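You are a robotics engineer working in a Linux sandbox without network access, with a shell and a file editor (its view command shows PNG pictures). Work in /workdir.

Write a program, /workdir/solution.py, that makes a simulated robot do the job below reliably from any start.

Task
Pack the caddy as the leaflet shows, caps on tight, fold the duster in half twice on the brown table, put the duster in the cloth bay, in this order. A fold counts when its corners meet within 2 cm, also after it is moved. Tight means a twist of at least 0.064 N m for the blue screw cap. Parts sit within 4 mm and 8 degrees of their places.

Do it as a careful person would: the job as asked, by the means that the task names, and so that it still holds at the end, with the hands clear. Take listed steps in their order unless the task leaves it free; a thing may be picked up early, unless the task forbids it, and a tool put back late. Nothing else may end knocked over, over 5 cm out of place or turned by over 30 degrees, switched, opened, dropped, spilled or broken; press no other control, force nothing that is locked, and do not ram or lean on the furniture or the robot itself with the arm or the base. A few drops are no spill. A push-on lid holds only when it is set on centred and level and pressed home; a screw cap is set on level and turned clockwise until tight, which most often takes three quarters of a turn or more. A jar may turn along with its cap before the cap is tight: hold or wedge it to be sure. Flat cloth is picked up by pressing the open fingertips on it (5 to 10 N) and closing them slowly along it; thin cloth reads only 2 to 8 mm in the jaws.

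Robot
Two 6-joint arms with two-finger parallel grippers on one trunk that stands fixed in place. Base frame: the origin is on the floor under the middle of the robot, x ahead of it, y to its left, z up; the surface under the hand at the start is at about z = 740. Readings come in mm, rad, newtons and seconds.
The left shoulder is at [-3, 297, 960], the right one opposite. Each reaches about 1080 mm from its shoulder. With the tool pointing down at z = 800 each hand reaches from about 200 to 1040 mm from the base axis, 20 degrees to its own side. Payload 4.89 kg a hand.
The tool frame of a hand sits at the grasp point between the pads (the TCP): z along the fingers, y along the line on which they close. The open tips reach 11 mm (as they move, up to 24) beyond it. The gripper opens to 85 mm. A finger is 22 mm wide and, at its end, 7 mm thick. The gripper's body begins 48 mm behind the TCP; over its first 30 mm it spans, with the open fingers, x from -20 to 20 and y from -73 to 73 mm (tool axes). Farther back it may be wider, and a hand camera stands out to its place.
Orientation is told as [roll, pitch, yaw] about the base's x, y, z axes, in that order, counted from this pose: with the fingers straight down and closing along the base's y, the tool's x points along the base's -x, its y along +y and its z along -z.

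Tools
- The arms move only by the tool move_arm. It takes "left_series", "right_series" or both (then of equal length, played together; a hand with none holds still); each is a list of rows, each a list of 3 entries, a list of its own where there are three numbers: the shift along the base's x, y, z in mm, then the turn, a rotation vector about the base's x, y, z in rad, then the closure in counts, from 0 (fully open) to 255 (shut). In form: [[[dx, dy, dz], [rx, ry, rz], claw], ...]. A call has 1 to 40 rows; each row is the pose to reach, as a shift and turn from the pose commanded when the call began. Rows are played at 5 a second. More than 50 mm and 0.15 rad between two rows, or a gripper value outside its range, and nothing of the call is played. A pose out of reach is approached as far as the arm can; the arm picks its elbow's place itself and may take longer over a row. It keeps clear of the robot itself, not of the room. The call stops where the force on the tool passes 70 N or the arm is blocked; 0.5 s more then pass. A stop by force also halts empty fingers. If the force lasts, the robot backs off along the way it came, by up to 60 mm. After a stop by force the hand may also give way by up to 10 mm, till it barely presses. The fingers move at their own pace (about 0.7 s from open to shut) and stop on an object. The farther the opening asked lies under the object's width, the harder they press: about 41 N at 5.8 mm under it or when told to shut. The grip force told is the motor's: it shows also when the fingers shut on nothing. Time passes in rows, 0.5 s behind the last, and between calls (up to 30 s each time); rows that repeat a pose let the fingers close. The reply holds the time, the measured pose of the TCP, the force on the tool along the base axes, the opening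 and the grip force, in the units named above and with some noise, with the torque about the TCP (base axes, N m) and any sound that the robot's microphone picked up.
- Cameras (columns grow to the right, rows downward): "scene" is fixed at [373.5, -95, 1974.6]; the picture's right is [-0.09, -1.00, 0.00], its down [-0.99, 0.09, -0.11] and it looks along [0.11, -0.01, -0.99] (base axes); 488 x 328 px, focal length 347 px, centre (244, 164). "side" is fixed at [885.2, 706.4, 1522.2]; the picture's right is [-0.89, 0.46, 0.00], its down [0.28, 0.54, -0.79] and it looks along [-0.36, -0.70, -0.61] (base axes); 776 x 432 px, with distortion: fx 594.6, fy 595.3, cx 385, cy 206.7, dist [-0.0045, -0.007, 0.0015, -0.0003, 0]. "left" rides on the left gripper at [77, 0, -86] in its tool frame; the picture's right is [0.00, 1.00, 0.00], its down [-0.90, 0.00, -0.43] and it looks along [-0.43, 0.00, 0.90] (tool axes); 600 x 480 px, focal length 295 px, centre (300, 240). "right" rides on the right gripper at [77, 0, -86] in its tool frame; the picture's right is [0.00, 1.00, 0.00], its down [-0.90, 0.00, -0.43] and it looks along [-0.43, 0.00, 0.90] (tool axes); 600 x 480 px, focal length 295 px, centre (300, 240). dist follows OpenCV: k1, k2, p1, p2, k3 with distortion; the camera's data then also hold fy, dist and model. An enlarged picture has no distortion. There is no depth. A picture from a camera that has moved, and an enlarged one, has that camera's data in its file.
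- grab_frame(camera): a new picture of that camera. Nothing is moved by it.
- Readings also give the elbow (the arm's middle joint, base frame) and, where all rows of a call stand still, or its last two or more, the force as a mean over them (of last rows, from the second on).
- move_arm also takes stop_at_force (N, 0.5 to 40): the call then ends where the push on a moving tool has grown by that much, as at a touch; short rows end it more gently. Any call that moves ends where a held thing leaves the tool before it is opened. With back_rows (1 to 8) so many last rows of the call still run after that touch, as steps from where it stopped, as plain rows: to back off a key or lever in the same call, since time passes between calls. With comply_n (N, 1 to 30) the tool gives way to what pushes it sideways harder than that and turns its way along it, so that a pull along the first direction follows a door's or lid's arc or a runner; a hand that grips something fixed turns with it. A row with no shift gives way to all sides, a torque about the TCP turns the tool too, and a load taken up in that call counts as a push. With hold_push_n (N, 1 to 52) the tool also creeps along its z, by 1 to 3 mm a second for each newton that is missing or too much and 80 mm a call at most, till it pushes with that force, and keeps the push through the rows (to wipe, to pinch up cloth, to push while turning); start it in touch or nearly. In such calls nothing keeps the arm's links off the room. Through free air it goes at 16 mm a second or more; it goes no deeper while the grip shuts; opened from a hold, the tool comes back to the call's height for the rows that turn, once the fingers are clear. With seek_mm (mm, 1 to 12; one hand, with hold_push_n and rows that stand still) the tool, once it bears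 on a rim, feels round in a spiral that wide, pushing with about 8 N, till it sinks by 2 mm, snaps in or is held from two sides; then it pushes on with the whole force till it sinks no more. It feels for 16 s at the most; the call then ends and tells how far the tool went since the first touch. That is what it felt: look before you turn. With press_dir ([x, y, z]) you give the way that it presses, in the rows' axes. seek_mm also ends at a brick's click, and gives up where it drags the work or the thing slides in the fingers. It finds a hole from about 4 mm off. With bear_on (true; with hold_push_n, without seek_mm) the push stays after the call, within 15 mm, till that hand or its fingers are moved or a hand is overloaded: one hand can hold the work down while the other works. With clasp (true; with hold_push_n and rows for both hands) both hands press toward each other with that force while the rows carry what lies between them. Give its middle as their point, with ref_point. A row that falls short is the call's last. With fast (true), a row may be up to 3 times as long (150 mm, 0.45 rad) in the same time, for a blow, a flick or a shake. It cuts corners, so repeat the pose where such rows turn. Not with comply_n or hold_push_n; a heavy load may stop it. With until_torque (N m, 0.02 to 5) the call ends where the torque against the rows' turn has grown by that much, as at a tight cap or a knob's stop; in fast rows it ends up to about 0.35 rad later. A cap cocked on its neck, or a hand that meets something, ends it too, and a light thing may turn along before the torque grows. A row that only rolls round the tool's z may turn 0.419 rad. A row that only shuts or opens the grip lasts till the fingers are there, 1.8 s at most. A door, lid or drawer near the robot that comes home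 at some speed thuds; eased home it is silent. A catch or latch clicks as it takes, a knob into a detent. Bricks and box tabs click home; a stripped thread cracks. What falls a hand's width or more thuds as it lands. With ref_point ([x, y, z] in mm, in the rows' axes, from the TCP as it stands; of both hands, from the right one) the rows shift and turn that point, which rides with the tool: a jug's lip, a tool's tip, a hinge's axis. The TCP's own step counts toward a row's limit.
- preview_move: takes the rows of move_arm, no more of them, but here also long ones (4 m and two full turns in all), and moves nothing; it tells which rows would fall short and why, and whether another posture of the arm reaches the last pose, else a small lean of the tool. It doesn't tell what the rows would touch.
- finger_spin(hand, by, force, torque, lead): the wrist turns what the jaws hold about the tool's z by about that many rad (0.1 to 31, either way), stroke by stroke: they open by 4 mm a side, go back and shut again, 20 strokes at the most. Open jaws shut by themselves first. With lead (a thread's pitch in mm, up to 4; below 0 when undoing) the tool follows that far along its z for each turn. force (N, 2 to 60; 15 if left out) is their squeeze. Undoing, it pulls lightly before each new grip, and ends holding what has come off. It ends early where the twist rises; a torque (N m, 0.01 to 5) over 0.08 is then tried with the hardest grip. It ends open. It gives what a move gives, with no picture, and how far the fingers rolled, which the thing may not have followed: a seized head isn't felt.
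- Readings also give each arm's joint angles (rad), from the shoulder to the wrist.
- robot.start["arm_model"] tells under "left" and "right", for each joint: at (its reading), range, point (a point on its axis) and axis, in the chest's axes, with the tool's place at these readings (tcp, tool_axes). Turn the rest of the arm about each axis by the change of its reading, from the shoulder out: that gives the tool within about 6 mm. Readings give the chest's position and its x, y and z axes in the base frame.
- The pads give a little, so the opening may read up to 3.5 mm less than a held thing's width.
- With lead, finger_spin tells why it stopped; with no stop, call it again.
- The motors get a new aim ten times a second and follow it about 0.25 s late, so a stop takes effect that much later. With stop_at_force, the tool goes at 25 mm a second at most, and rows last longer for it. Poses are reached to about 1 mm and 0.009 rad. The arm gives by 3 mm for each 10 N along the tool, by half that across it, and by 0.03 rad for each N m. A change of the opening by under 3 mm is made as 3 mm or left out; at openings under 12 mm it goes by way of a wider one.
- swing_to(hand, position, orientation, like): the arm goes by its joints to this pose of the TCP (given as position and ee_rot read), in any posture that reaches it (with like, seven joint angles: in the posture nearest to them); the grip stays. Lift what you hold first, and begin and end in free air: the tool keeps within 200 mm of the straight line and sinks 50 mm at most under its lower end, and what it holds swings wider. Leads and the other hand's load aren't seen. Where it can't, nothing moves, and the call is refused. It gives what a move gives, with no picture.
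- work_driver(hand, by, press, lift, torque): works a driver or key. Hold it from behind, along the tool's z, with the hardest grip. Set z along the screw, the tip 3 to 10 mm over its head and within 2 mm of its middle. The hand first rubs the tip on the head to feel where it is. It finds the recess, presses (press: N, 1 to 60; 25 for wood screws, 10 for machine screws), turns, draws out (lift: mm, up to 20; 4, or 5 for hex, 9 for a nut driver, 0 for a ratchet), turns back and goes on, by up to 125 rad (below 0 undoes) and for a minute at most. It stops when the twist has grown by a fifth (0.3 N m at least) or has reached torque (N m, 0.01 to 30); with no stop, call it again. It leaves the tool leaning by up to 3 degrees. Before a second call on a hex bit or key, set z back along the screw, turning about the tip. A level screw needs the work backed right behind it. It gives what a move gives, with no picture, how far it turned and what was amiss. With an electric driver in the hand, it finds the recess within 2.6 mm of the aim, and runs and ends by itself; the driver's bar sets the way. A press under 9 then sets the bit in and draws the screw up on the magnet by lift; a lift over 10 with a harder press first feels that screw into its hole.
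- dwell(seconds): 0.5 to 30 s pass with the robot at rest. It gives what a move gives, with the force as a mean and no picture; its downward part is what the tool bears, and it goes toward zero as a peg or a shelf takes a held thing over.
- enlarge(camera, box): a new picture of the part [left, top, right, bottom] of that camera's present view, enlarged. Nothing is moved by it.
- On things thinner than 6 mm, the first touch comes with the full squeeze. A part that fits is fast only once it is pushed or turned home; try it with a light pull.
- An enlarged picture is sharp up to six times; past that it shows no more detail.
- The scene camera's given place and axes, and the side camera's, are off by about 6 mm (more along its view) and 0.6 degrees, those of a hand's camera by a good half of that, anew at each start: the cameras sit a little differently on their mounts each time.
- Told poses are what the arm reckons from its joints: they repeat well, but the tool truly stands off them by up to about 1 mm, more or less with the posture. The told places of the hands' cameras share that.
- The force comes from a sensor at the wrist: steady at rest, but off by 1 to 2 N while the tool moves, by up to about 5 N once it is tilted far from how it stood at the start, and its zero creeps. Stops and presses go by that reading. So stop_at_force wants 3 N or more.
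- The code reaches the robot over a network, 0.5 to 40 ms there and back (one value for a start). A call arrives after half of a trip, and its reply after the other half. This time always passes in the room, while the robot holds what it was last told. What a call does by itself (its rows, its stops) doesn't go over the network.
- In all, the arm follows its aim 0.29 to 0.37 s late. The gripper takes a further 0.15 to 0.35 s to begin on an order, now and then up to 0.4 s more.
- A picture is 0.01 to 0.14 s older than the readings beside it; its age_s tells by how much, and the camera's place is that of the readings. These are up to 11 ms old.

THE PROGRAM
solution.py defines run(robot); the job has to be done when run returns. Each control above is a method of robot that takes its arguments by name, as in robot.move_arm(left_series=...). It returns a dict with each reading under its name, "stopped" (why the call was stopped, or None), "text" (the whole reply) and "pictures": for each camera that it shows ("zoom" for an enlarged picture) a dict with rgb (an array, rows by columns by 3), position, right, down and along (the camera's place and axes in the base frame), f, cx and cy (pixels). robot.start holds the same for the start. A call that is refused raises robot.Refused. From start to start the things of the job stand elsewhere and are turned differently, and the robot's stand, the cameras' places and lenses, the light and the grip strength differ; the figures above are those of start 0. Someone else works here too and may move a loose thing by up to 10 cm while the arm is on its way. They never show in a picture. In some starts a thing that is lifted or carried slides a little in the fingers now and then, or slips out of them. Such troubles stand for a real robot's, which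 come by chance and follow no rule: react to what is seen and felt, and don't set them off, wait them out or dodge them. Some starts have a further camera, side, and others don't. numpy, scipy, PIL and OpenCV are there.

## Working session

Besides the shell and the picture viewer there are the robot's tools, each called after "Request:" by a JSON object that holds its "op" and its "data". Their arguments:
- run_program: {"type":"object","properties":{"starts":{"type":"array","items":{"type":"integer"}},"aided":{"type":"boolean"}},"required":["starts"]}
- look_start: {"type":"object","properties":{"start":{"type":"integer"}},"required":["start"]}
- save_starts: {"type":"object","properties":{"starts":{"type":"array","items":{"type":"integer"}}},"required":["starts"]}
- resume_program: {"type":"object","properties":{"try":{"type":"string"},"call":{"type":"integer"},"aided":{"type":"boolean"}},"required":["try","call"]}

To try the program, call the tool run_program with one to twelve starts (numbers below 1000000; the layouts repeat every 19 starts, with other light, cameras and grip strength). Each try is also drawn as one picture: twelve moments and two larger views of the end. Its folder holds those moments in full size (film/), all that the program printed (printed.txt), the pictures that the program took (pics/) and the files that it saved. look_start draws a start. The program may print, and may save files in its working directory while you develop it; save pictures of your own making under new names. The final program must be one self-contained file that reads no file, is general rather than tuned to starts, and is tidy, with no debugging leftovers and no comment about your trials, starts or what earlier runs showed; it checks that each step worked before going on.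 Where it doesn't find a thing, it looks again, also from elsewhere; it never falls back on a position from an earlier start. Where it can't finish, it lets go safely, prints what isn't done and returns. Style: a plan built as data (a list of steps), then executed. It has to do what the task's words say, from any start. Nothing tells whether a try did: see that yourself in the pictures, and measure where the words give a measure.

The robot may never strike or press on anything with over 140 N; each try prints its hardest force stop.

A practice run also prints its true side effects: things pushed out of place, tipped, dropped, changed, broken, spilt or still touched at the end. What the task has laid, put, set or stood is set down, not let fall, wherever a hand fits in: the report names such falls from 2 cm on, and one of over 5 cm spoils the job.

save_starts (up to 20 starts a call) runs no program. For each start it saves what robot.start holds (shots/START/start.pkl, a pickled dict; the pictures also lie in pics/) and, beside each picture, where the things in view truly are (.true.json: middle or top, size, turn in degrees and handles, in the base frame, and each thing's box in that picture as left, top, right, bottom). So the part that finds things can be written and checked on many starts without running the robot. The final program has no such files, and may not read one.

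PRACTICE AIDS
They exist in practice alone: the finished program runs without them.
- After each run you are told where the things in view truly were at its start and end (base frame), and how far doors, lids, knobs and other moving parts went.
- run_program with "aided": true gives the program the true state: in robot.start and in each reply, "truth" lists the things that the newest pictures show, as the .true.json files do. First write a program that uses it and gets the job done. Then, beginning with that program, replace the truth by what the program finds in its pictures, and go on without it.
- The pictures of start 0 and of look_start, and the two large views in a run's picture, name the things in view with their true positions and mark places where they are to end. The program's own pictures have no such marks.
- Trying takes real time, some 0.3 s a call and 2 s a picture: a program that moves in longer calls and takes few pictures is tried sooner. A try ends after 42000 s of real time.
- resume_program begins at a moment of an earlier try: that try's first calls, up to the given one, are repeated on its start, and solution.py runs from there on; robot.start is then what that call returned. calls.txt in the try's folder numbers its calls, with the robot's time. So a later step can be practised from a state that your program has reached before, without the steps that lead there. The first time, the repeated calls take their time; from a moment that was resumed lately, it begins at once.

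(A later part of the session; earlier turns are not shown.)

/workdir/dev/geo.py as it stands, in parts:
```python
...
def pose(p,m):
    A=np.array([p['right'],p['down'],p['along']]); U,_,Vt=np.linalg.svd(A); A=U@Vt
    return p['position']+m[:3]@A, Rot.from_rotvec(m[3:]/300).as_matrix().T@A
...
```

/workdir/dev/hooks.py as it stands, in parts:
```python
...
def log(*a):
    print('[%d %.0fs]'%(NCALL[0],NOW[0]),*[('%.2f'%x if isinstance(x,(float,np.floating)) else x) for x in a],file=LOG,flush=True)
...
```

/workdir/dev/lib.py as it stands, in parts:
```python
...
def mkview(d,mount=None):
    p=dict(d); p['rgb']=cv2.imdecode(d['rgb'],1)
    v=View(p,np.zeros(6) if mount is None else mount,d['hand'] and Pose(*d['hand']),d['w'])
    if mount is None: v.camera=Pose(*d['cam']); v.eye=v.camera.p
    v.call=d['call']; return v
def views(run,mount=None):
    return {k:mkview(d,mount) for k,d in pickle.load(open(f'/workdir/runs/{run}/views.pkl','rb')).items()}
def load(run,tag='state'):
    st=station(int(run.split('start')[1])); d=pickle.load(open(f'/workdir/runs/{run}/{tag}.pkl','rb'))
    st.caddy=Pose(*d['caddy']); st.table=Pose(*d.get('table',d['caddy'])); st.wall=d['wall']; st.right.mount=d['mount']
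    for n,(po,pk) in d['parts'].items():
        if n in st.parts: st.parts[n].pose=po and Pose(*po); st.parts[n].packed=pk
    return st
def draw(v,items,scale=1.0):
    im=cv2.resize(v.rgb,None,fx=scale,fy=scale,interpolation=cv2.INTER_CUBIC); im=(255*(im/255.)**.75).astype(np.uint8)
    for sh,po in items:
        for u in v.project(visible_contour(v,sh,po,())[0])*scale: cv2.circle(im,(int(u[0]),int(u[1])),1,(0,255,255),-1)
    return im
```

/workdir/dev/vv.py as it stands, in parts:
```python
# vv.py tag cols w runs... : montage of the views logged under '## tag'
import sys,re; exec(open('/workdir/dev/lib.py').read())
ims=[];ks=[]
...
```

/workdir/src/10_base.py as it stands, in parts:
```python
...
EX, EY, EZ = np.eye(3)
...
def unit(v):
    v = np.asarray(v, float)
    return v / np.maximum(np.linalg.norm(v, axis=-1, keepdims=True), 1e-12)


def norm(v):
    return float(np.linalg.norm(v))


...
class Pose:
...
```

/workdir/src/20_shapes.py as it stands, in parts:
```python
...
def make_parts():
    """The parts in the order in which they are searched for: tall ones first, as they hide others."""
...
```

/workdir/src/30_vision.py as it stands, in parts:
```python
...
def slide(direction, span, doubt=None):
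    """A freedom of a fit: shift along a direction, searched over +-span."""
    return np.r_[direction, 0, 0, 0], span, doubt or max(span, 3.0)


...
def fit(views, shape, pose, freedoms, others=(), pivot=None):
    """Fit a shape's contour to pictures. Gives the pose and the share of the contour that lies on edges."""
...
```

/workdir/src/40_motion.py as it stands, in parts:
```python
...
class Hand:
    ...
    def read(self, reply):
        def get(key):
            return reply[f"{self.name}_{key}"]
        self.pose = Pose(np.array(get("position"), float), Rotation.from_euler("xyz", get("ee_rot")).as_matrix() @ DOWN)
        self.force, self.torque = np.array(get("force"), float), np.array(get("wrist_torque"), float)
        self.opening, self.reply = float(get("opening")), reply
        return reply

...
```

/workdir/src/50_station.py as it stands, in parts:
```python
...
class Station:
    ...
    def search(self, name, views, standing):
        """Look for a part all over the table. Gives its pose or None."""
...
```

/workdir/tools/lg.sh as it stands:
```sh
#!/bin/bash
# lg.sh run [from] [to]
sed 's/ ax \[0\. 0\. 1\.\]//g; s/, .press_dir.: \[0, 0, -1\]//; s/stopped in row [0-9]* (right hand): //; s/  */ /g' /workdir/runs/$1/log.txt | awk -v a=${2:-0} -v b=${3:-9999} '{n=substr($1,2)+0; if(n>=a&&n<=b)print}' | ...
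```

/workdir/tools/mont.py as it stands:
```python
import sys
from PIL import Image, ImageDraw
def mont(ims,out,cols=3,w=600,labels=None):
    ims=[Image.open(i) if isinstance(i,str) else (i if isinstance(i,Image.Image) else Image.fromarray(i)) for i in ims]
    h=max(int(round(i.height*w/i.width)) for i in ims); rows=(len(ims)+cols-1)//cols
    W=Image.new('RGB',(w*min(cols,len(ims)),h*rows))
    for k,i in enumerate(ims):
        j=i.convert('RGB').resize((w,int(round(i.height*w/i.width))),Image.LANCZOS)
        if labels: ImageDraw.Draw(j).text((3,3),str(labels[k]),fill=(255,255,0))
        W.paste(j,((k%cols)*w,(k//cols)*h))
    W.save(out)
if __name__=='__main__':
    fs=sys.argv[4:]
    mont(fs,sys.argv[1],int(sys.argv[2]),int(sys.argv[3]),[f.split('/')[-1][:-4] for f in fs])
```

View /workdir/view/b.png

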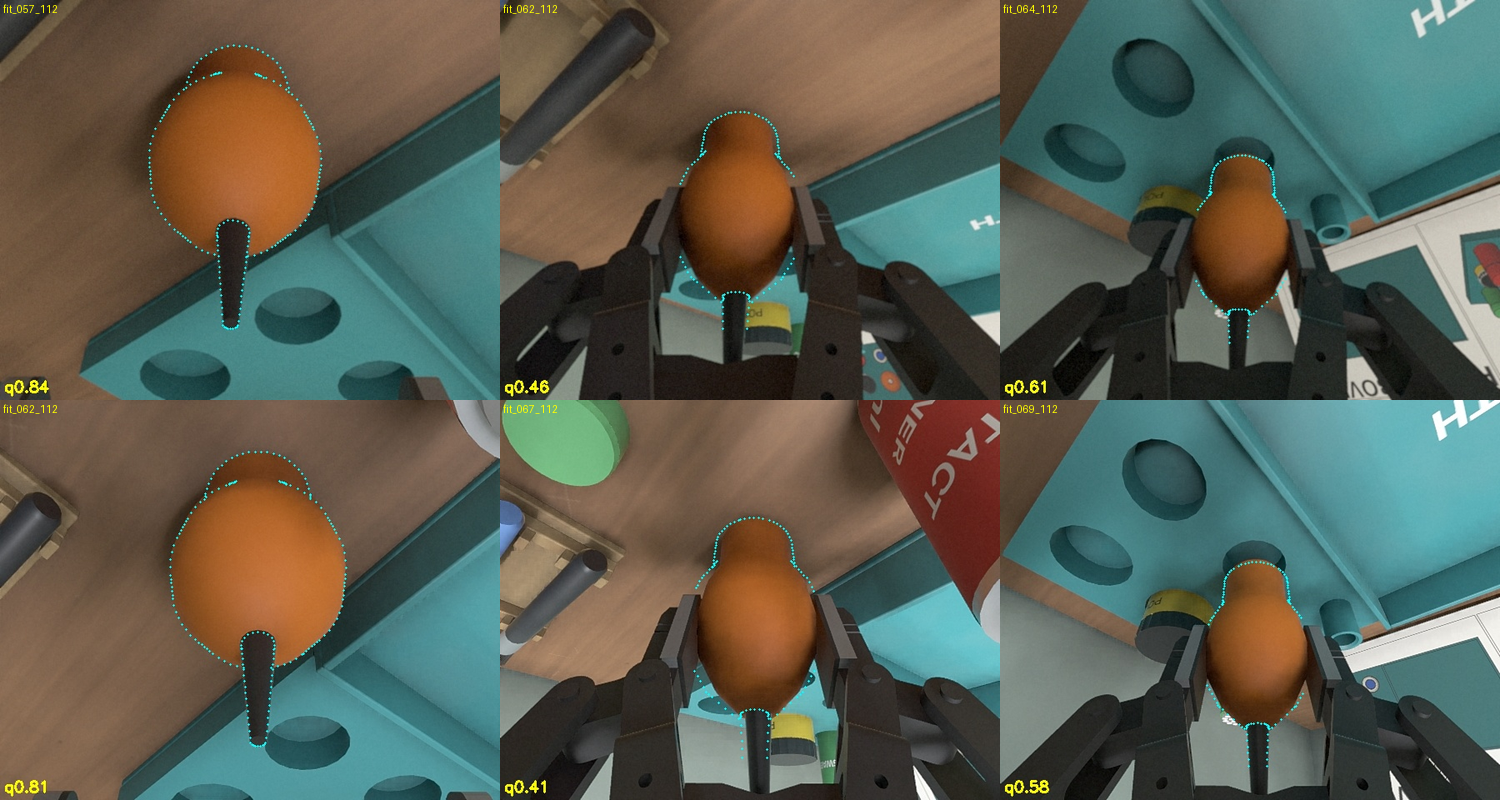

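```bash
cd /workdir; for s in 2 4; do echo "=== $s"; W=200 tools/lg.sh 028_start$s | awk '/black brush in the right/{f=1} /draw the duster/{f=0} f' | grep -v "fit_held\|caddy \[" | head -64; done
```

```text
=== 2
[205 433s] ===== stand the black brush in the right socket
[209 445s] refine black brush score 0.81 err [ 0.52 -0.12 -0.17] t90
[211 448s] move_arm {'stop_at_force': 5} -> [ 373. -426.1 778.5] F [ 1.3 -0.9 1.3] Tz 0.02 w 34.60
[214 451s] held black brush w 13.60 tool P([ 371.9 -426.2 777.6] ax [-0. -0.01 -1. ]) hold P([55.12 -0.07 18.39] ax [-1. -0. 0.01]) err [ 0.11 0.84 -0.17] t90
[216 456s] hold black brush P([ 665.29 -224.82 769.78] ax [-0.7 -0.71 0.02]) err [-0.94 -0.56 -1.6 ] t90
[218 460s] move_arm {'stop_at_force': 3} -> TOUCH lies on the row's line, as far along as the tool got [ 628.2 -262.6 772. ] F [ 1.2 -0.3 0.7] Tz 0.03 w 13.60
[220 464s] move_to_stopover black brush -> None true [616.0, -272.0, 754.0] t90 (1.2s)
[223 468s] refine black brush score 0.49 err [-0.73 0.06 -1.17] t90
[225 470s] move_arm {'stop_at_force': 5} -> [ 602.7 -284.1 772.7] F [ 0.7 -1.6 1.5] Tz 0.19 w 33.20
[228 474s] held black brush w 14.00 tool P([ 603. -285.5 772.6] ax [ 0.49 0.51 -0.71]) hold P([48.54 -0.17 76.33] ax [-0.71 0. -0.71]) err [-0.39 -0.28 -0.17] t90
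[231 485s] hold black brush P([ 682.97 -452.06 807.26] ax [ 0.02 -0. 1. ]) err [ 5.14 -1.38 -0.75] t1
[233 489s] move_arm {'stop_at_force': 4} -> TOUCH lies on the row's line, as far along as the tool got [ 654.4 -443.4 880.4] F [ 1.6 -3.7 1.6] Tz 0.34 w 14.00
[233 489s] lowered: above 45.79
[234 506s] move_arm {'hold_push_n': 10, 'seek_mm': 4} -> ['the right tool went since the first touch: [0.2, -0.5, -4.0]'] [ 654.6 -444. 876.1] F [ 1.6 -4. 6.6] Tz 0.29 w 13.60
[235 508s] move_arm {'hold_push_n': 1} -> [ 654.5 -443.5 876.2] F [ 2.2 -3.8 1.1] Tz 0.32 w 13.60
[238 510s] hold black brush P([ 677.63 -450.98 807.56]) err [ 5.72 -1.75 -4.44] t1
[240 515s] move_arm {'stop_at_force': 4} -> TOUCH lies on the row's line, as far along as the tool got [ 654.4 -443.5 876.1] F [ 1.1 -4. 1.9] Tz 0.38 w 13.60
[240 515s] lowered: above 41.49
[241 532s] move_arm {'hold_push_n': 10, 'seek_mm': 5} -> ['the right tool went since the first touch: [5.3, 0.4, -4.5]'] [ 659.4 -443.1 871.9] F [ 1.4 -2.9 8.7] Tz 0.31 w 13.60
[242 534s] move_arm {'hold_push_n': 1} -> [ 659.6 -443.1 872. ] F [ 1.9 -3.5 1.2] Tz 0.31 w 13.60
[245 537s] hold black brush P([ 677.32 -451.18 807.99]) err [ 5.35 -0.94 -9.01] t5
[247 542s] move_arm {'stop_at_force': 4} -> TOUCH lies on the row's line, as far along as the tool got [ 654. -443. 872.2] F [ 2.1 -4.1 1.6] Tz 0.37 w 13.60
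[247 542s] lowered: above 37.41
[248 544s] move_arm {'hold_push_n': 12} -> [ 653.9 -442.8 872. ] F [ 1.1 -3.7 11.7] Tz 0.37 w 13.60
[249 545s] move_arm {'hold_push_n': 1} -> [ 654.2 -442.9 872.2] F [ 1.5 -3.8 1.7] Tz 0.36 w 13.60
[252 548s] hold black brush P([ 677.33 -451.38 807.96]) err [ 5.42 -1.15 -9.04] t5
[254 553s] move_arm {'stop_at_force': 4} -> TOUCH lies on the row's line, as far along as the tool got [ 654. -442.9 872.2] F [ 2.3 -3.8 1.8] Tz 0.32 w 13.60
[254 553s] lowered: above 37.49
[255 555s] move_arm {'hold_push_n': 12} -> [ 653.7 -442.8 871.9] F [ 0.5 -3.9 11.5] Tz 0.35 w 13.60
[256 556s] move_arm {'hold_push_n': 1} -> [ 654. -443. 872.1] F [ 1.6 -3.6 1.6] Tz 0.31 w 13.60
[257 558s] FAILED the black brush does not go into its place
[259 566s] move_arm {} -> the held thing left the tool; the commanded pose is now the measured one ['heard: thud'] [ 606.9 -300.5 921.9] F [ 1.3 -0.9 1.3] Tz 0.15 w 7.30
[263 577s] recover -> None 
[263 577s] ===== stand the black brush in the right socket
[267 582s] find_again black brush -> None true [611.0, -306.0, 754.0] t90 (2.0s)
[270 593s] refine black brush score 0.48 err [-0.38 0.3 10.83] t90
[273 595s] refine black brush score 0.37 err [ 1.08 1.05 10.83] t90
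[275 598s] move_arm {'stop_at_force': 5} -> [ 619.2 -291.5 784.3] F [ 0.1 -0.5 1.7] Tz 0.01 w 33.90
[282 606s] refine black brush score 0.42 err [ 1.36 1.01 11.83] t90
[284 609s] move_arm {'stop_at_force': 5} -> [ 619.7 -291.8 784.3] F [-0.2 -1.5 0.7] Tz 0.01 w 33.60
[291 617s] refine black brush score 0.40 err [ 0.53 -0.75 11.83] t90
[293 620s] move_arm {'stop_at_force': 5} -> [ 618.2 -293.9 784.4] F [ 0.5 -0.8 0.2] Tz 0.01 w 33.60
[297 627s] move_to_stopover ['black brush'] RAISED Failed('the black brush could not be gripped')
[297 627s] FAILED the black brush could not be gripped
[300 637s] recover -> None 
[300 637s] ===== stand the black brush in the right socket
[306 651s] find_again black brush -> None true [611.0, -306.0, 753.0] t90 (6.0s)
[309 659s] refine black brush score 0.91 err [0.44 0.68 0.83] t90
[311 662s] move_arm {'stop_at_force': 5} -> [ 618.4 -292.1 772.7] F [ 1. -0.9 0.7] Tz 0.01 w 33.90
[314 665s] held black brush w 13.60 tool P([ 618.1 -291.2 772.7] ax [ 0. 0. -1.]) hold P([54.35 -0.01 18.98] ax [-1. -0. -0.]) err [0.06 0.87 0.83] t90
[316 668s] hold black brush P([ 663.37 -225.01 771.06] ax [-0.71 -0.71 0.02]) err [-0.01 0.39 -0.57] t89
[318 672s] move_arm {'stop_at_force': 3} -> TOUCH lies on the row's line, as far along as the tool got [ 626.7 -262.7 772.6] F [ 1. -1.6 0.3] Tz 0.01 w 13.60
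[320 676s] move_to_stopover black brush -> None true [615.0, -274.0, 753.0] t90 (1.1s)
[323 679s] refine black brush score 0.54 err [-0.77 -0.63 -0.17] t90
[325 682s] move_arm {'stop_at_force': 5} -> [ 601.8 -287.8 772.5] F [ 1.5 -1.1 1.2] Tz 0.22 w 33.60
[328 686s] held black brush w 13.60 tool P([ 602. -287. 772.6] ax [ 0.49 0.51 -0.71]) hold P([47.77 -0.25 75.81] ax [-0.71 -0. -0.71]) err [-0.03 -0.37 -0.17] t90
[331 696s] hold black brush P([ 683.53 -453.12 806.68] ax [-0.03 0.01 1. ]) err [ 5.64 -1.48 -0.35] t1
[333 700s] move_arm {'stop_at_force': 4} -> TOUCH lies on the row's line, as far along as the tool got [ 654.7 -442.6 880.8] F [ 1.6 -3.5 1.1] Tz 0.31 w 13.60
[333 700s] lowered: above 45.60
[334 718s] move_arm {'hold_push_n': 10, 'seek_mm': 4} -> ['the right tool went since the first touch: [0.0, 0.1, -4.0]'] [ 654.6 -442.7 876.7] F [ 1.3 -0.8 9.2] Tz 0.29 w 13.60
[335 719s] move_arm {'hold_push_n': 1} -> [ 654.7 -443.2 876.8] F [ 1.7 -2.8 0.7] Tz 0.22 w 13.60
[338 722s] hold black brush P([ 677.15 -451.26 807.57] ax [ 0. -0. 1.]) err [ 5.38 -1.35 -4.43] t2
[340 727s] move_arm {'stop_at_force': 4} -> TOUCH lies on the row's line, as far along as the tool got [ 655.1 -443.1 876.5] F [ 1.3 -3.3 1.7] Tz 0.31 w 13.60
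[340 727s] lowered: above 41.56
=== 4
[197 419s] ===== stand the black brush in the right socket
[200 432s] GONE ['black brush']
[204 439s] find_again black brush -> None true [530.0, -460.0, 759.0] t90 (3.1s)
[206 448s] GONE ['black brush']
[210 456s] find_again black brush -> None true [530.0, -460.0, 759.0] t90 (3.5s)
[212 465s] GONE ['black brush']
[216 472s] find_again black brush -> None true [530.0, -460.0, 759.0] t90 (3.4s)
[218 481s] GONE ['black brush']
[222 489s] find_again black brush -> None true [530.0, -460.0, 759.0] t90 (3.3s)
[222 489s] FAILED the black brush could not be gripped
[225 496s] recover -> None 
[225 496s] ===== stand the black brush in the right socket
[229 502s] find_again black brush -> None true [530.0, -460.0, 759.0] t90 (3.4s)
[231 511s] GONE ['black brush']
[235 519s] find_again black brush -> None true [530.0, -460.0, 759.0] t90 (3.4s)
[237 528s] GONE ['black brush']
[241 535s] find_again black brush -> None true [530.0, -460.0, 759.0] t90 (3.3s)
[243 544s] GONE ['black brush']
[247 552s] find_again black brush -> None true [530.0, -460.0, 759.0] t90 (3.1s)
[249 560s] GONE ['black brush']
[253 568s] find_again black brush -> None true [530.0, -460.0, 759.0] t90 (3.4s)
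[253 568s] FAILED the black brush could not be gripped
[256 575s] recover -> None 
[256 575s] ===== stand the black brush in the right socket
[260 581s] find_again black brush -> None true [530.0, -460.0, 759.0] t90 (3.4s)
[262 590s] GONE ['black brush']
[266 598s] find_again black brush -> None true [530.0, -460.0, 759.0] t90 (3.4s)
[268 606s] GONE ['black brush']
[272 614s] find_again black brush -> None true [530.0, -460.0, 759.0] t90 (3.4s)
[274 623s] GONE ['black brush']
[278 631s] find_again black brush -> None true [530.0, -460.0, 759.0] t90 (3.5s)
[280 640s] GONE ['black brush']
[284 647s] find_again black brush -> None true [530.0, -460.0, 759.0] t90 (3.3s)
[284 647s] FAILED the black brush could not be gripped
[287 655s] recover -> None 
[287 655s] ===== stand the blue brush in the left socket
[290 663s] refine blue brush score 0.93 err [-0.03 1.05 -0.35] t90
[292 666s] move_arm {'stop_at_force': 5} -> [ 494.1 -444.2 777.7] F [ 0.3 -0.1 -0.4] Tz 0.02 w 33.10
[295 669s] held blue brush w 13.70 tool P([ 494.1 -444.2 777.8] ax [ 0. -0. -1.]) hold P([55.3 -0.25 18.98] ax [-1. 0. 0.]) err [-0.12 1.05 -0.35] t90
[297 674s] hold blue brush P([ 816.17 -223.61 772.93] ax [-0.71 -0.71 -0. ]) err [-0.31 0.88 -0.42] t90
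[299 678s] move_arm {'stop_at_force': 3} -> TOUCH lies on the row's line, as far along as the tool got [ 776.9 -263.6 774.1] F [-0.1 0.5 -1.3] Tz 0.02 w 13.70
[301 682s] move_to_stopover blue brush -> None true [768.0, -276.0, 755.0] t89 
[304 685s] refine blue brush score 0.71 err [-0.89 1.52 -2.35] t89
[306 688s] move_arm {'stop_at_force': 5} -> [ 754.3 -286.9 772.4] F [ 1. -2. -1.5] Tz 0.28 w 33.10
[309 691s] held blue brush w 14.00 tool P([ 755.2 -287.4 772.7] ax [ 0.5 0.5 -0.71]) hold P([47.84 0.05 76.02] ax [-0.71 -0. -0.71]) err [-0.29 0.92 -2.35] t88
[312 702s] hold blue brush P([ 827.54 -406.12 807.69] ax [ 0. -0.01 1. ]) err [ 1.58 0.4 -0.31] t2
[314 709s] move_arm {'stop_at_force': 4} -> TOUCH lies on the row's line, as far along as the tool got [ 808.7 -399.6 846.2] F [-0.8 -1.2 -1.1] Tz 0.16 w 14.00
[314 709s] lowered: above 13.10
[315 711s] move_arm {'hold_push_n': 12} -> [ 810. -399.4 836.8] F [ 0.9 -2. 5.1] Tz 0.17 w 14.00
[316 712s] move_arm {'hold_push_n': 1} -> [ 809.6 -399.9 837.2] F [ 1.3 -1.9 1.7] Tz 0.17 w 14.00
[319 717s] confirm blue brush -> True true [830.0, -408.0, 816.0] t0 
```

```bash
cd /workdir; cat > /tmp/holds.py <<'E'
import re,glob,sys
for f in sorted(glob.glob('/workdir/runs/0[12]*/log.txt')):
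    L=open(f).read().split('\n'); 
    for i,l in enumerate(L):
        if re.search(r'\]\s+hold ',l):
            fh=[re.search(r'fit_held (\d+) (\[.*\]) (\S+)deg (\S+)',x) for x in L[i-3:i]]
            if not all(fh): continue
            q=[float(m[4]) for m in fh]; e=re.search(r'err \[(.*)\] t(\d+)',l)
            if not e: continue
            err=[float(x) for x in e[1].split()]
            upd=max(q[1:])>max(.4,q[0]+.18)
            if upd or max(map(abs,err))>2.5:
                k=1 if q[1]>=q[2] else 2
                print(f.split('/')[3],l.split(']')[0],re.search(r'hold (.*) P',l)[1],'UPD' if upd else '   ',q,fh[k][2],fh[k][3],'err',err,'t',e[2])
E
python /tmp/holds.py | cut -c1-170; grep -c "\] *hold " runs/028*/log.txt | tr '\n' ' '
```

```text
012_start11 [34 96s green cap UPD [0.18, 1.0, 1.0] [-0.02  0.33  0.01] 3.9 err [0.59, 0.8, -0.65] t 4
012_start11 [78 174s dust blower UPD [0.37, 0.53, 0.6] [ 0.38 -0.05  3.5 ] 6.4 err [6.44, -3.61, -2.6] t 0
012_start11 [234 485s black brush UPD [0.47, 0.78, 0.8] [ 1.65 -0.53  2.26] 1.9 err [3.25, -0.52, 0.85] t 0
012_start11 [284 584s blue brush UPD [0.79, 0.91, 0.99] [ 1.36 -0.22  3.56] 1.0 err [1.38, -2.03, -0.32] t 1
012_start2 [64 143s dust blower UPD [0.32, 0.47, 0.58] [0.33 0.24 3.38] 6.2 err [5.58, -4.35, -3.4] t 1
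012_start2 [126 264s dropper bottle UPD [0.38, 0.85, 0.84] [1.22 0.76 0.53] 0.0 err [-0.77, 0.55, -1.56] t 0
012_start5 [64 143s dust blower UPD [0.41, 0.5, 0.6] [-0.68 -0.31  2.95] 4.2 err [4.81, -2.76, -1.09] t 0
028_start0 [34 96s swab tube UPD [0.73, 0.91, 0.89] [-1.71  0.37  1.46] 0.4 err [-0.05, 0.44, -0.69] t 0
028_start0 [64 146s dust blower UPD [0.36, 0.4, 0.61] [ 0.43 -0.68  3.32] 6.6 err [5.84, -4.38, -3.3] t 0
028_start0 [92 212s dust blower     [0.21, 0.31, 0.37] [-4.93 -0.26 13.06] 3.6 err [-7.26, 6.42, 14.68] t 10
028_start0 [99 237s dust blower     [0.35, 0.37, 0.43] [ 4.23 -0.18  0.16] 6.2 err [-6.56, 6.01, 14.29] t 5
028_start0 [106 261s dust blower UPD [0.31, 0.44, 0.51] [-6.83 -0.07  1.51] 7.8 err [-7.13, 5.87, 13.93] t 9
028_start0 [113 285s dust blower UPD [0.28, 0.56, 0.5] [-4.52 -0.13 -3.18] 3.8 err [-5.21, 4.38, 16.99] t 9
028_start0 [121 311s dust blower UPD [0.34, 0.5, 0.57] [-6.25  0.09 20.86] 1.2 err [4.94, -2.04, -4.79] t 1
028_start0 [239 525s blue cap UPD [0.47, 0.93, 0.91] [-1.8  -0.28  1.23] 0.3 err [0.96, -0.36, -1.45] t 0
028_start0 [334 713s black brush UPD [0.47, 0.64, 0.66] [ 0.59 -0.14  1.74] 0.6 err [0.59, 0.3, -0.73] t 0
028_start0 [363 769s blue brush UPD [0.77, 0.95, 0.99] [ 1.16 -0.66  1.26] 1.6 err [0.33, -2.32, -0.17] t 2
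028_start1 [80 201s dust blower UPD [0.37, 0.51, 0.58] [ 0.64 -0.12  2.21] 6.3 err [4.75, -4.28, -3.96] t 0
028_start1 [276 585s blue brush UPD [0.78, 0.99, 0.99] [1.02 0.73 1.26] 0.8 err [3.12, -0.58, -1.83] t 1
028_start1 [283 598s blue brush UPD [0.8, 0.99, 0.98] [-1.43  0.3   0.83] 1.0 err [2.55, -0.65, -1.46] t 4
028_start1 [290 612s blue brush UPD [0.78, 0.99, 0.99] [-2.9  -0.2   3.24] 3.8 err [2.03, -0.42, -2.66] t 6
028_start1 [306 650s blue brush UPD [0.66, 0.92, 0.99] [-4.09 -0.91  2.03] 2.4 err [-0.52, 0.66, -4.48] t 86
028_start10 [65 153s dust blower UPD [0.3, 0.39, 0.55] [-0.   -0.6   4.39] 7.1 err [4.92, -6.22, -4.88] t 1
028_start10 [135 283s red cap UPD [0.63, 0.64, 0.96] [-2.03  0.21  1.33] 5.6 err [0.03, -1.32, -1.18] t 0
028_start12 [281 633s blue brush UPD [0.56, 0.62, 0.75] [-9.3  -0.17  7.18] 0.3 err [0.43, -0.68, -16.89] t 1
028_start16 [64 142s dust blower UPD [0.35, 0.45, 0.57] [-0.75  0.84  4.65] 6.1 err [7.15, -4.54, -4.08] t 1
028_start16 [128 256s red cap UPD [0.68, 0.64, 0.89] [-1.67  0.56  1.22] 5.6 err [0.16, -0.29, -0.81] t 0
028_start2 [53 132s polish jar UPD [0.2, 0.92, 0.92] [ 2.19 -0.04  3.12] 0.3 err [-0.23, 0.06, -0.45] t 0
028_start2 [216 456s black brush UPD [0.63, 0.91, 0.89] [-1.2  -0.24  3.15] 1.4 err [-0.94, -0.56, -1.6] t 90
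028_start2 [231 485s black brush UPD [0.58, 0.66, 0.97] [-1.6   0.57  3.19] 1.0 err [5.14, -1.38, -0.75] t 1
028_start2 [238 510s black brush     [0.82, 0.95, 0.89] [-3.   -0.6  -2.94] 0.1 err [5.72, -1.75, -4.44] t 1
028_start2 [245 537s black brush     [0.86, 0.86, 0.98] [ -2.22   0.14 -10.62] 6.3 err [5.35, -0.94, -9.01] t 5
028_start2 [252 548s black brush     [0.86, 0.87, 0.94] [-4.49  0.08 -8.75] 4.5 err [5.42, -1.15, -9.04] t 5
028_start2 [316 668s black brush UPD [0.69, 0.97, 0.9] [-1.07 -0.05  1.88] 0.8 err [-0.01, 0.39, -0.57] t 89
028_start2 [331 696s black brush UPD [0.54, 0.64, 0.96] [-3.66  0.52  5.42] 1.3 err [5.64, -1.48, -0.35] t 1
028_start2 [338 722s black brush     [0.81, 0.91, 0.86] [-3.34  1.   -2.85] 0.0 err [5.38, -1.35, -4.43] t 2
028_start2 [345 749s black brush     [0.84, 0.88, 0.93] [-3.79  1.01 -8.04] 3.2 err [5.14, -1.53, -8.88] t 4
028_start2 [352 760s black brush     [0.86, 0.86, 0.91] [ -1.25   0.29 -11.23] 6.7 err [5.47, -0.92, -9.01] t 4
028_start2 [361 781s black brush UPD [0.74, 0.89, 1.0] [  2.02  -0.61 -15.84] 9.5 err [-0.36, -0.16, -4.15] t 95
028_start3 [92 229s dust blower UPD [0.37, 0.51, 0.57] [0.83 0.12 2.85] 7.1 err [5.45, -4.16, -3.72] t 0
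028_start4 [71 170s dust blower UPD [0.42, 0.41, 0.67] [1.44 0.02 3.9 ] 7.6 err [5.29, -3.23, -4.15] t 0
028_start4 [152 314s blue cap UPD [0.77, 0.98, 1.0] [-1.11  0.09  0.67] 0.7 err [0.07, 0.96, -0.72] t 0
028_start5 [34 94s swab tube UPD [0.38, 0.46, 0.86] [ 8.03 -0.09 14.03] 2.2 err [-0.66, 1.98, 0.95] t 1
028_start5 [202 411s black brush UPD [0.61, 0.96, 0.91] [-0.28  0.38  2.9 ] 1.1 err [0.61, 0.52, -0.15] t 90
028_start5 [217 438s black brush UPD [0.53, 0.88, 0.95] [-8.16 -1.27  9.8 ] 4.7 err [6.63, -2.5, 0.02] t 0
028_start5 [224 464s black brush     [0.78, 0.89, 0.74] [-2.79  0.95 -3.96] 0.3 err [6.28, -2.39, -4.8] t 4
028_start5 [231 490s black brush     [0.71, 0.84, 0.81] [-4.44 -0.33  2.51] 4.1 err [5.44, -2.27, -10.01] t 1
028_start5 [238 502s black brush     [0.76, 0.9, 0.92] [  0.21  -0.22 -14.12] 6.0 err [5.95, -2.3, -9.93] t 2
028_start5 [247 523s black brush UPD [0.7, 0.84, 0.88] [ -1.55   1.09 -11.02] 8.0 err [7.91, 10.33, -5.24] t 93
028_start5 [271 569s black brush UPD [0.65, 0.71, 0.94] [-15.72   0.42  19.05] 12.9 err [2.15, 1.4, 11.15] t 90
028_start5 [291 617s black brush UPD [0.51, 0.87, 0.97] [-5.08 -0.88  7.18] 1.6 err [6.23, -2.86, 0.73] t 0
028_start5 [298 643s black brush     [0.76, 0.81, 0.91] [-2.84  0.9  -5.57] 1.6 err [6.44, -2.09, -5.61] t 4
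028_start5 [305 669s black brush     [0.76, 0.83, 0.87] [-9.28  0.9  -8.23] 0.3 err [5.88, -2.37, -11.66] t 4
028_start5 [312 681s black brush     [0.72, 0.73, 0.81] [3.49 0.11 3.96] 1.3 err [6.03, -1.66, -14.99] t 4
028_start5 [321 702s black brush     [0.47, 0.59, 0.59] [ 4.75  0.87 -5.01] 4.0 err [14.2, 16.0, -5.69] t 94
028_start6 [68 170s dust blower UPD [0.41, 0.53, 0.6] [0.08 0.01 2.15] 4.3 err [3.71, -4.04, -1.65] t 0
028_start6 [255 531s blue brush     [0.84, 0.84, 1.0] [ 0.15 -0.34  4.36] 0.4 err [-0.23, -0.17, 3.21] t 2
028_start7 [68 167s dust blower UPD [0.41, 0.55, 0.6] [1.56 0.33 2.52] 6.9 err [3.78, -3.29, -4.03] t 1
028_start7 [255 553s blue brush UPD [0.79, 1.0, 0.99] [1.07 0.34 1.33] 0.2 err [1.13, -0.61, -0.79] t 1
028_start8 [69 164s dust blower UPD [0.37, 0.35, 0.58] [-1.14  1.1   4.14] 5.2 err [5.96, -3.24, -4.68] t 1
028_start8 [100 231s dust blower UPD [0.18, 0.4, 0.47] [ 9.7   0.24 -0.99] 17.9 err [-10.94, 8.41, 16.33] t 62
runs/028_start0/log.txt:17 runs/028_start1/log.txt:16 runs/028_start10/log.txt:12 runs/028_start12/log.txt:10 runs/028_start16/log.txt:12 runs/028_start2/log.txt:19 runs/028_start3/log.txt:12 runs/028_start4/log.txt:10 runs/028_start5/log.txt:20 runs/028_start6/log.txt:10 runs/028_start7/log.txt:10 runs/028_start8/log.txt:11 
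```

```bash
cd /workdir; python tools/mont.py view/b.png 3 520 runs/028_start2/fit_223_140.jpg runs/028_start2/fit_228_140.jpg runs/028_start2/fit_231_140.jpg runs/028_start4/fit_304_140.jpg runs/028_start4/fit_309_140.jpg runs/028_start4/fit_312_140.jpg
```

```text
(no output)
```

View /workdir/view/b.png

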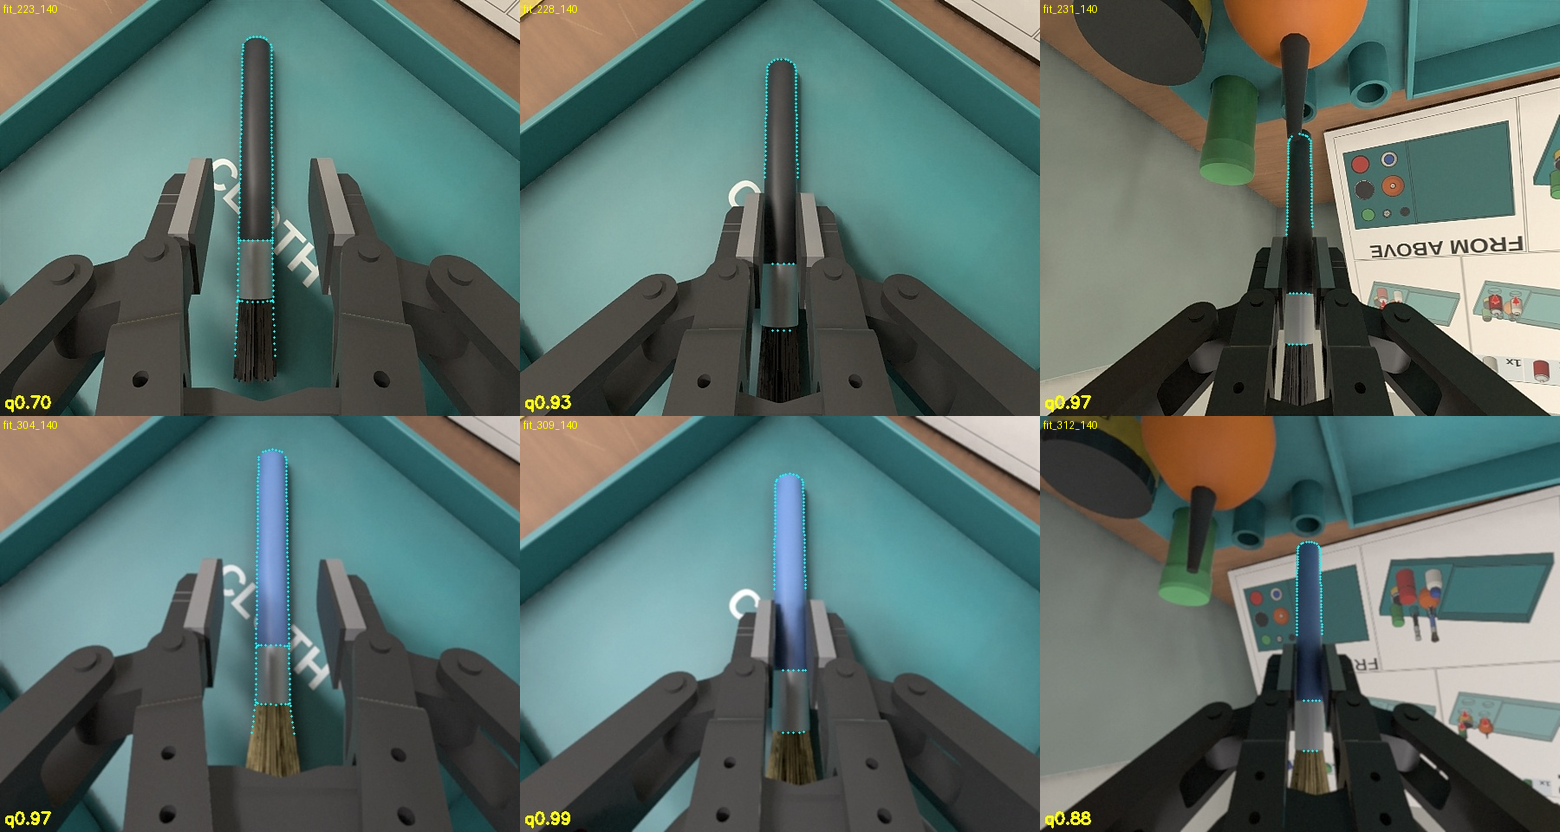

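```bash
cd /workdir; cat > dev/holdset.py <<'E'
exec(open('/workdir/dev/lib.py').read())
import re
vec=lambda s:np.array([float(x) for x in s.split()])
D=[]
for f in sorted(glob.glob('/workdir/runs/028*/log.txt')+glob.glob('/workdir/runs/012*/log.txt')):
    run=f.split('/')[3]
    try: vs=pickle.load(open(f'/workdir/runs/{run}/views.pkl','rb'))
    except Exception as e: print(run,e); continue
    states=sorted(glob.glob(f'/workdir/runs/{run}/state_*.pkl')); cur=None
    for l in open(f):
        m=re.match(r'\[(\d+) .*held (.*) w (\S+) tool .* hold P\(\[(.*)\] ax \[(.*)\]\) err \[(.*)\] t(\d+)',l)
        if m:
            ax=unit(vec(m[5])); cur=dict(run=run,name=m[2],w=float(m[3]),p=vec(m[4]),ax=ax,v0=vs[int(m[1])],ok=norm(vec(m[6]))<3,n=0,call0=int(m[1]))
        m=re.match(r'\[(\d+) .*\]\s+hold (.*) P\(\[(.*)\] ax \[(.*)\]\) err \[(.*)\] t(\d+)',l)
        if m and cur and cur['ok'] and cur['name']==m[2]:
            h=make_parts()[m[2]].shape.height; n=int(m[1])
            tag=[s for s in states if int(s[-7:-4])<=n]
            D.append(dict(cur,call=n,v=vs[n],true=vec(m[3])+vec(m[4])*h/2-vec(m[5]),tilt=int(m[6]),old=vec(m[5]),tag=tag[-1].split('/')[-1][:-4] if tag else 'state')); cur['n']+=1
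pickle.dump(D,open('/tmp/holdset.pkl','wb')); print(len(D))
E
python dev/holdset.py
cat > /tmp/sq.py <<'E'
exec(open('/workdir/dev/lib.py').read())
D=pickle.load(open('/tmp/holdset.pkl','rb')); P=make_parts()
class Sq:
    def __init__(s,l,S): s.l=l; s.S=np.array(S)
    def contour(s,eye):
        p,t=s.l.contour(eye/s.S); return p*s.S,t*s.S
ims=[]
for name in ('dust blower','red cap','dropper bottle'):
  for d in [d for d in D if d['name']==name and d['n']==0][:7]:
    v=mkview(d['v']); ax=d['ax']; hold=Pose(d['p'],np.c_[np.cross(EY,ax),EY,ax]); pose=v.hand@hold; R=[]
    for kx in (1,1.04,1.08):
        for ky in np.arange(.8,1.02,.02):
            R.append((fit([v],Sq(P[name].shape,(kx,ky,1)),pose,[slide(v.hand.R[:,1],0,.5),slide(pose.axis,0,.3)])[1],kx,round(ky,2)))
    b=max(R); print(name,d['run'],d['w'],'%.2f'%(d['w']/P[name].width),[(round(float(q),2),a,float(c)) for q,a,c in sorted(R)[::-1][:4]])
    if len(ims)<3*(1+('dust blower','red cap','dropper bottle').index(name)): ims.append(draw(v,[(Sq(P[name].shape,(b[1],b[2],1)),pose)]))
mont(ims,'/workdir/view/b.png',3,520)
E
python /tmp/sq.py
```

```text
187
dust blower 012_start11 46.0 0.85 [(0.9, 1, 0.88), (0.85, 1, 0.86), (0.79, 1.04, 0.88), (0.79, 1.04, 0.86)]
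dust blower 012_start12 46.7 0.87 [(0.96, 1, 0.88), (0.85, 1.04, 0.88), (0.85, 1, 0.86), (0.82, 1.04, 0.86)]
dust blower 012_start2 47.2 0.88 [(0.95, 1, 0.88), (0.91, 1.04, 0.88), (0.86, 1.08, 0.88), (0.86, 1.04, 0.86)]
dust blower 012_start5 47.5 0.88 [(0.81, 1, 0.88), (0.78, 1.04, 0.88), (0.77, 1.08, 0.88), (0.75, 1.08, 0.86)]
dust blower 028_start0 46.0 0.85 [(0.91, 1, 0.88), (0.91, 1, 0.86), (0.85, 1.04, 0.86), (0.82, 1.08, 0.86)]
dust blower 028_start1 45.9 0.85 [(0.96, 1, 0.88), (0.87, 1.04, 0.88), (0.87, 1, 0.9), (0.82, 1.08, 0.88)]
dust blower 028_start10 45.5 0.85 [(0.95, 1, 0.86), (0.94, 1, 0.84), (0.82, 1.04, 0.86), (0.82, 1.04, 0.84)]
red cap 012_start11 41.5 0.94 [(1.0, 1, 0.94), (0.83, 1, 0.92), (0.76, 1, 0.96), (0.69, 1, 0.98)]
red cap 012_start12 41.6 0.95 [(0.94, 1, 0.94), (0.93, 1, 0.96), (0.74, 1, 0.92), (0.68, 1.04, 0.94)]
red cap 012_start2 41.3 0.94 [(0.99, 1, 0.94), (0.99, 1, 0.96), (0.77, 1, 0.98), (0.72, 1, 1.0)]
red cap 028_start0 41.5 0.94 [(0.99, 1, 0.94), (0.88, 1, 0.96), (0.73, 1, 0.92), (0.71, 1, 0.98)]
red cap 028_start1 42.2 0.96 [(1.0, 1, 0.98), (0.98, 1, 0.96), (0.75, 1, 1.0), (0.7, 1, 0.94)]
red cap 028_start10 40.7 0.93 [(0.93, 1, 0.94), (0.91, 1, 0.92), (0.67, 1, 0.9), (0.67, 1, 0.96)]
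red cap 028_start12 41.6 0.95 [(1.0, 1, 0.96), (0.86, 1, 0.94), (0.76, 1, 0.98), (0.7, 1, 1.0)]
dropper bottle 012_start11 35.2 0.93 [(0.8, 1, 0.98), (0.8, 1.04, 0.94), (0.74, 1, 0.96), (0.73, 1.04, 0.92)]
dropper bottle 012_start12 36.5 0.96 [(0.75, 1.04, 0.96), (0.68, 1.04, 0.94), (0.65, 1, 0.96), (0.64, 1, 0.98)]
dropper bottle 012_start2 36.4 0.96 [(0.7, 1, 0.98), (0.65, 1.04, 0.98), (0.65, 1.08, 0.96), (0.63, 1.08, 0.98)]
dropper bottle 012_start2 36.0 0.95 [(0.54, 1.08, 0.98), (0.52, 1, 0.98), (0.51, 1.04, 0.98), (0.46, 1, 0.94)]
dropper bottle 012_start5 36.0 0.95 [(0.69, 1.04, 0.98), (0.67, 1.04, 0.96), (0.58, 1.08, 0.96), (0.55, 1.08, 0.94)]
dropper bottle 028_start0 36.0 0.95 [(0.65, 1.04, 0.94), (0.64, 1, 0.94), (0.58, 1, 0.96), (0.56, 1.08, 0.94)]
dropper bottle 028_start1 36.6 0.96 [(0.68, 1, 0.98), (0.67, 1.04, 0.98), (0.64, 1.08, 0.96), (0.61, 1.04, 0.96)]
```

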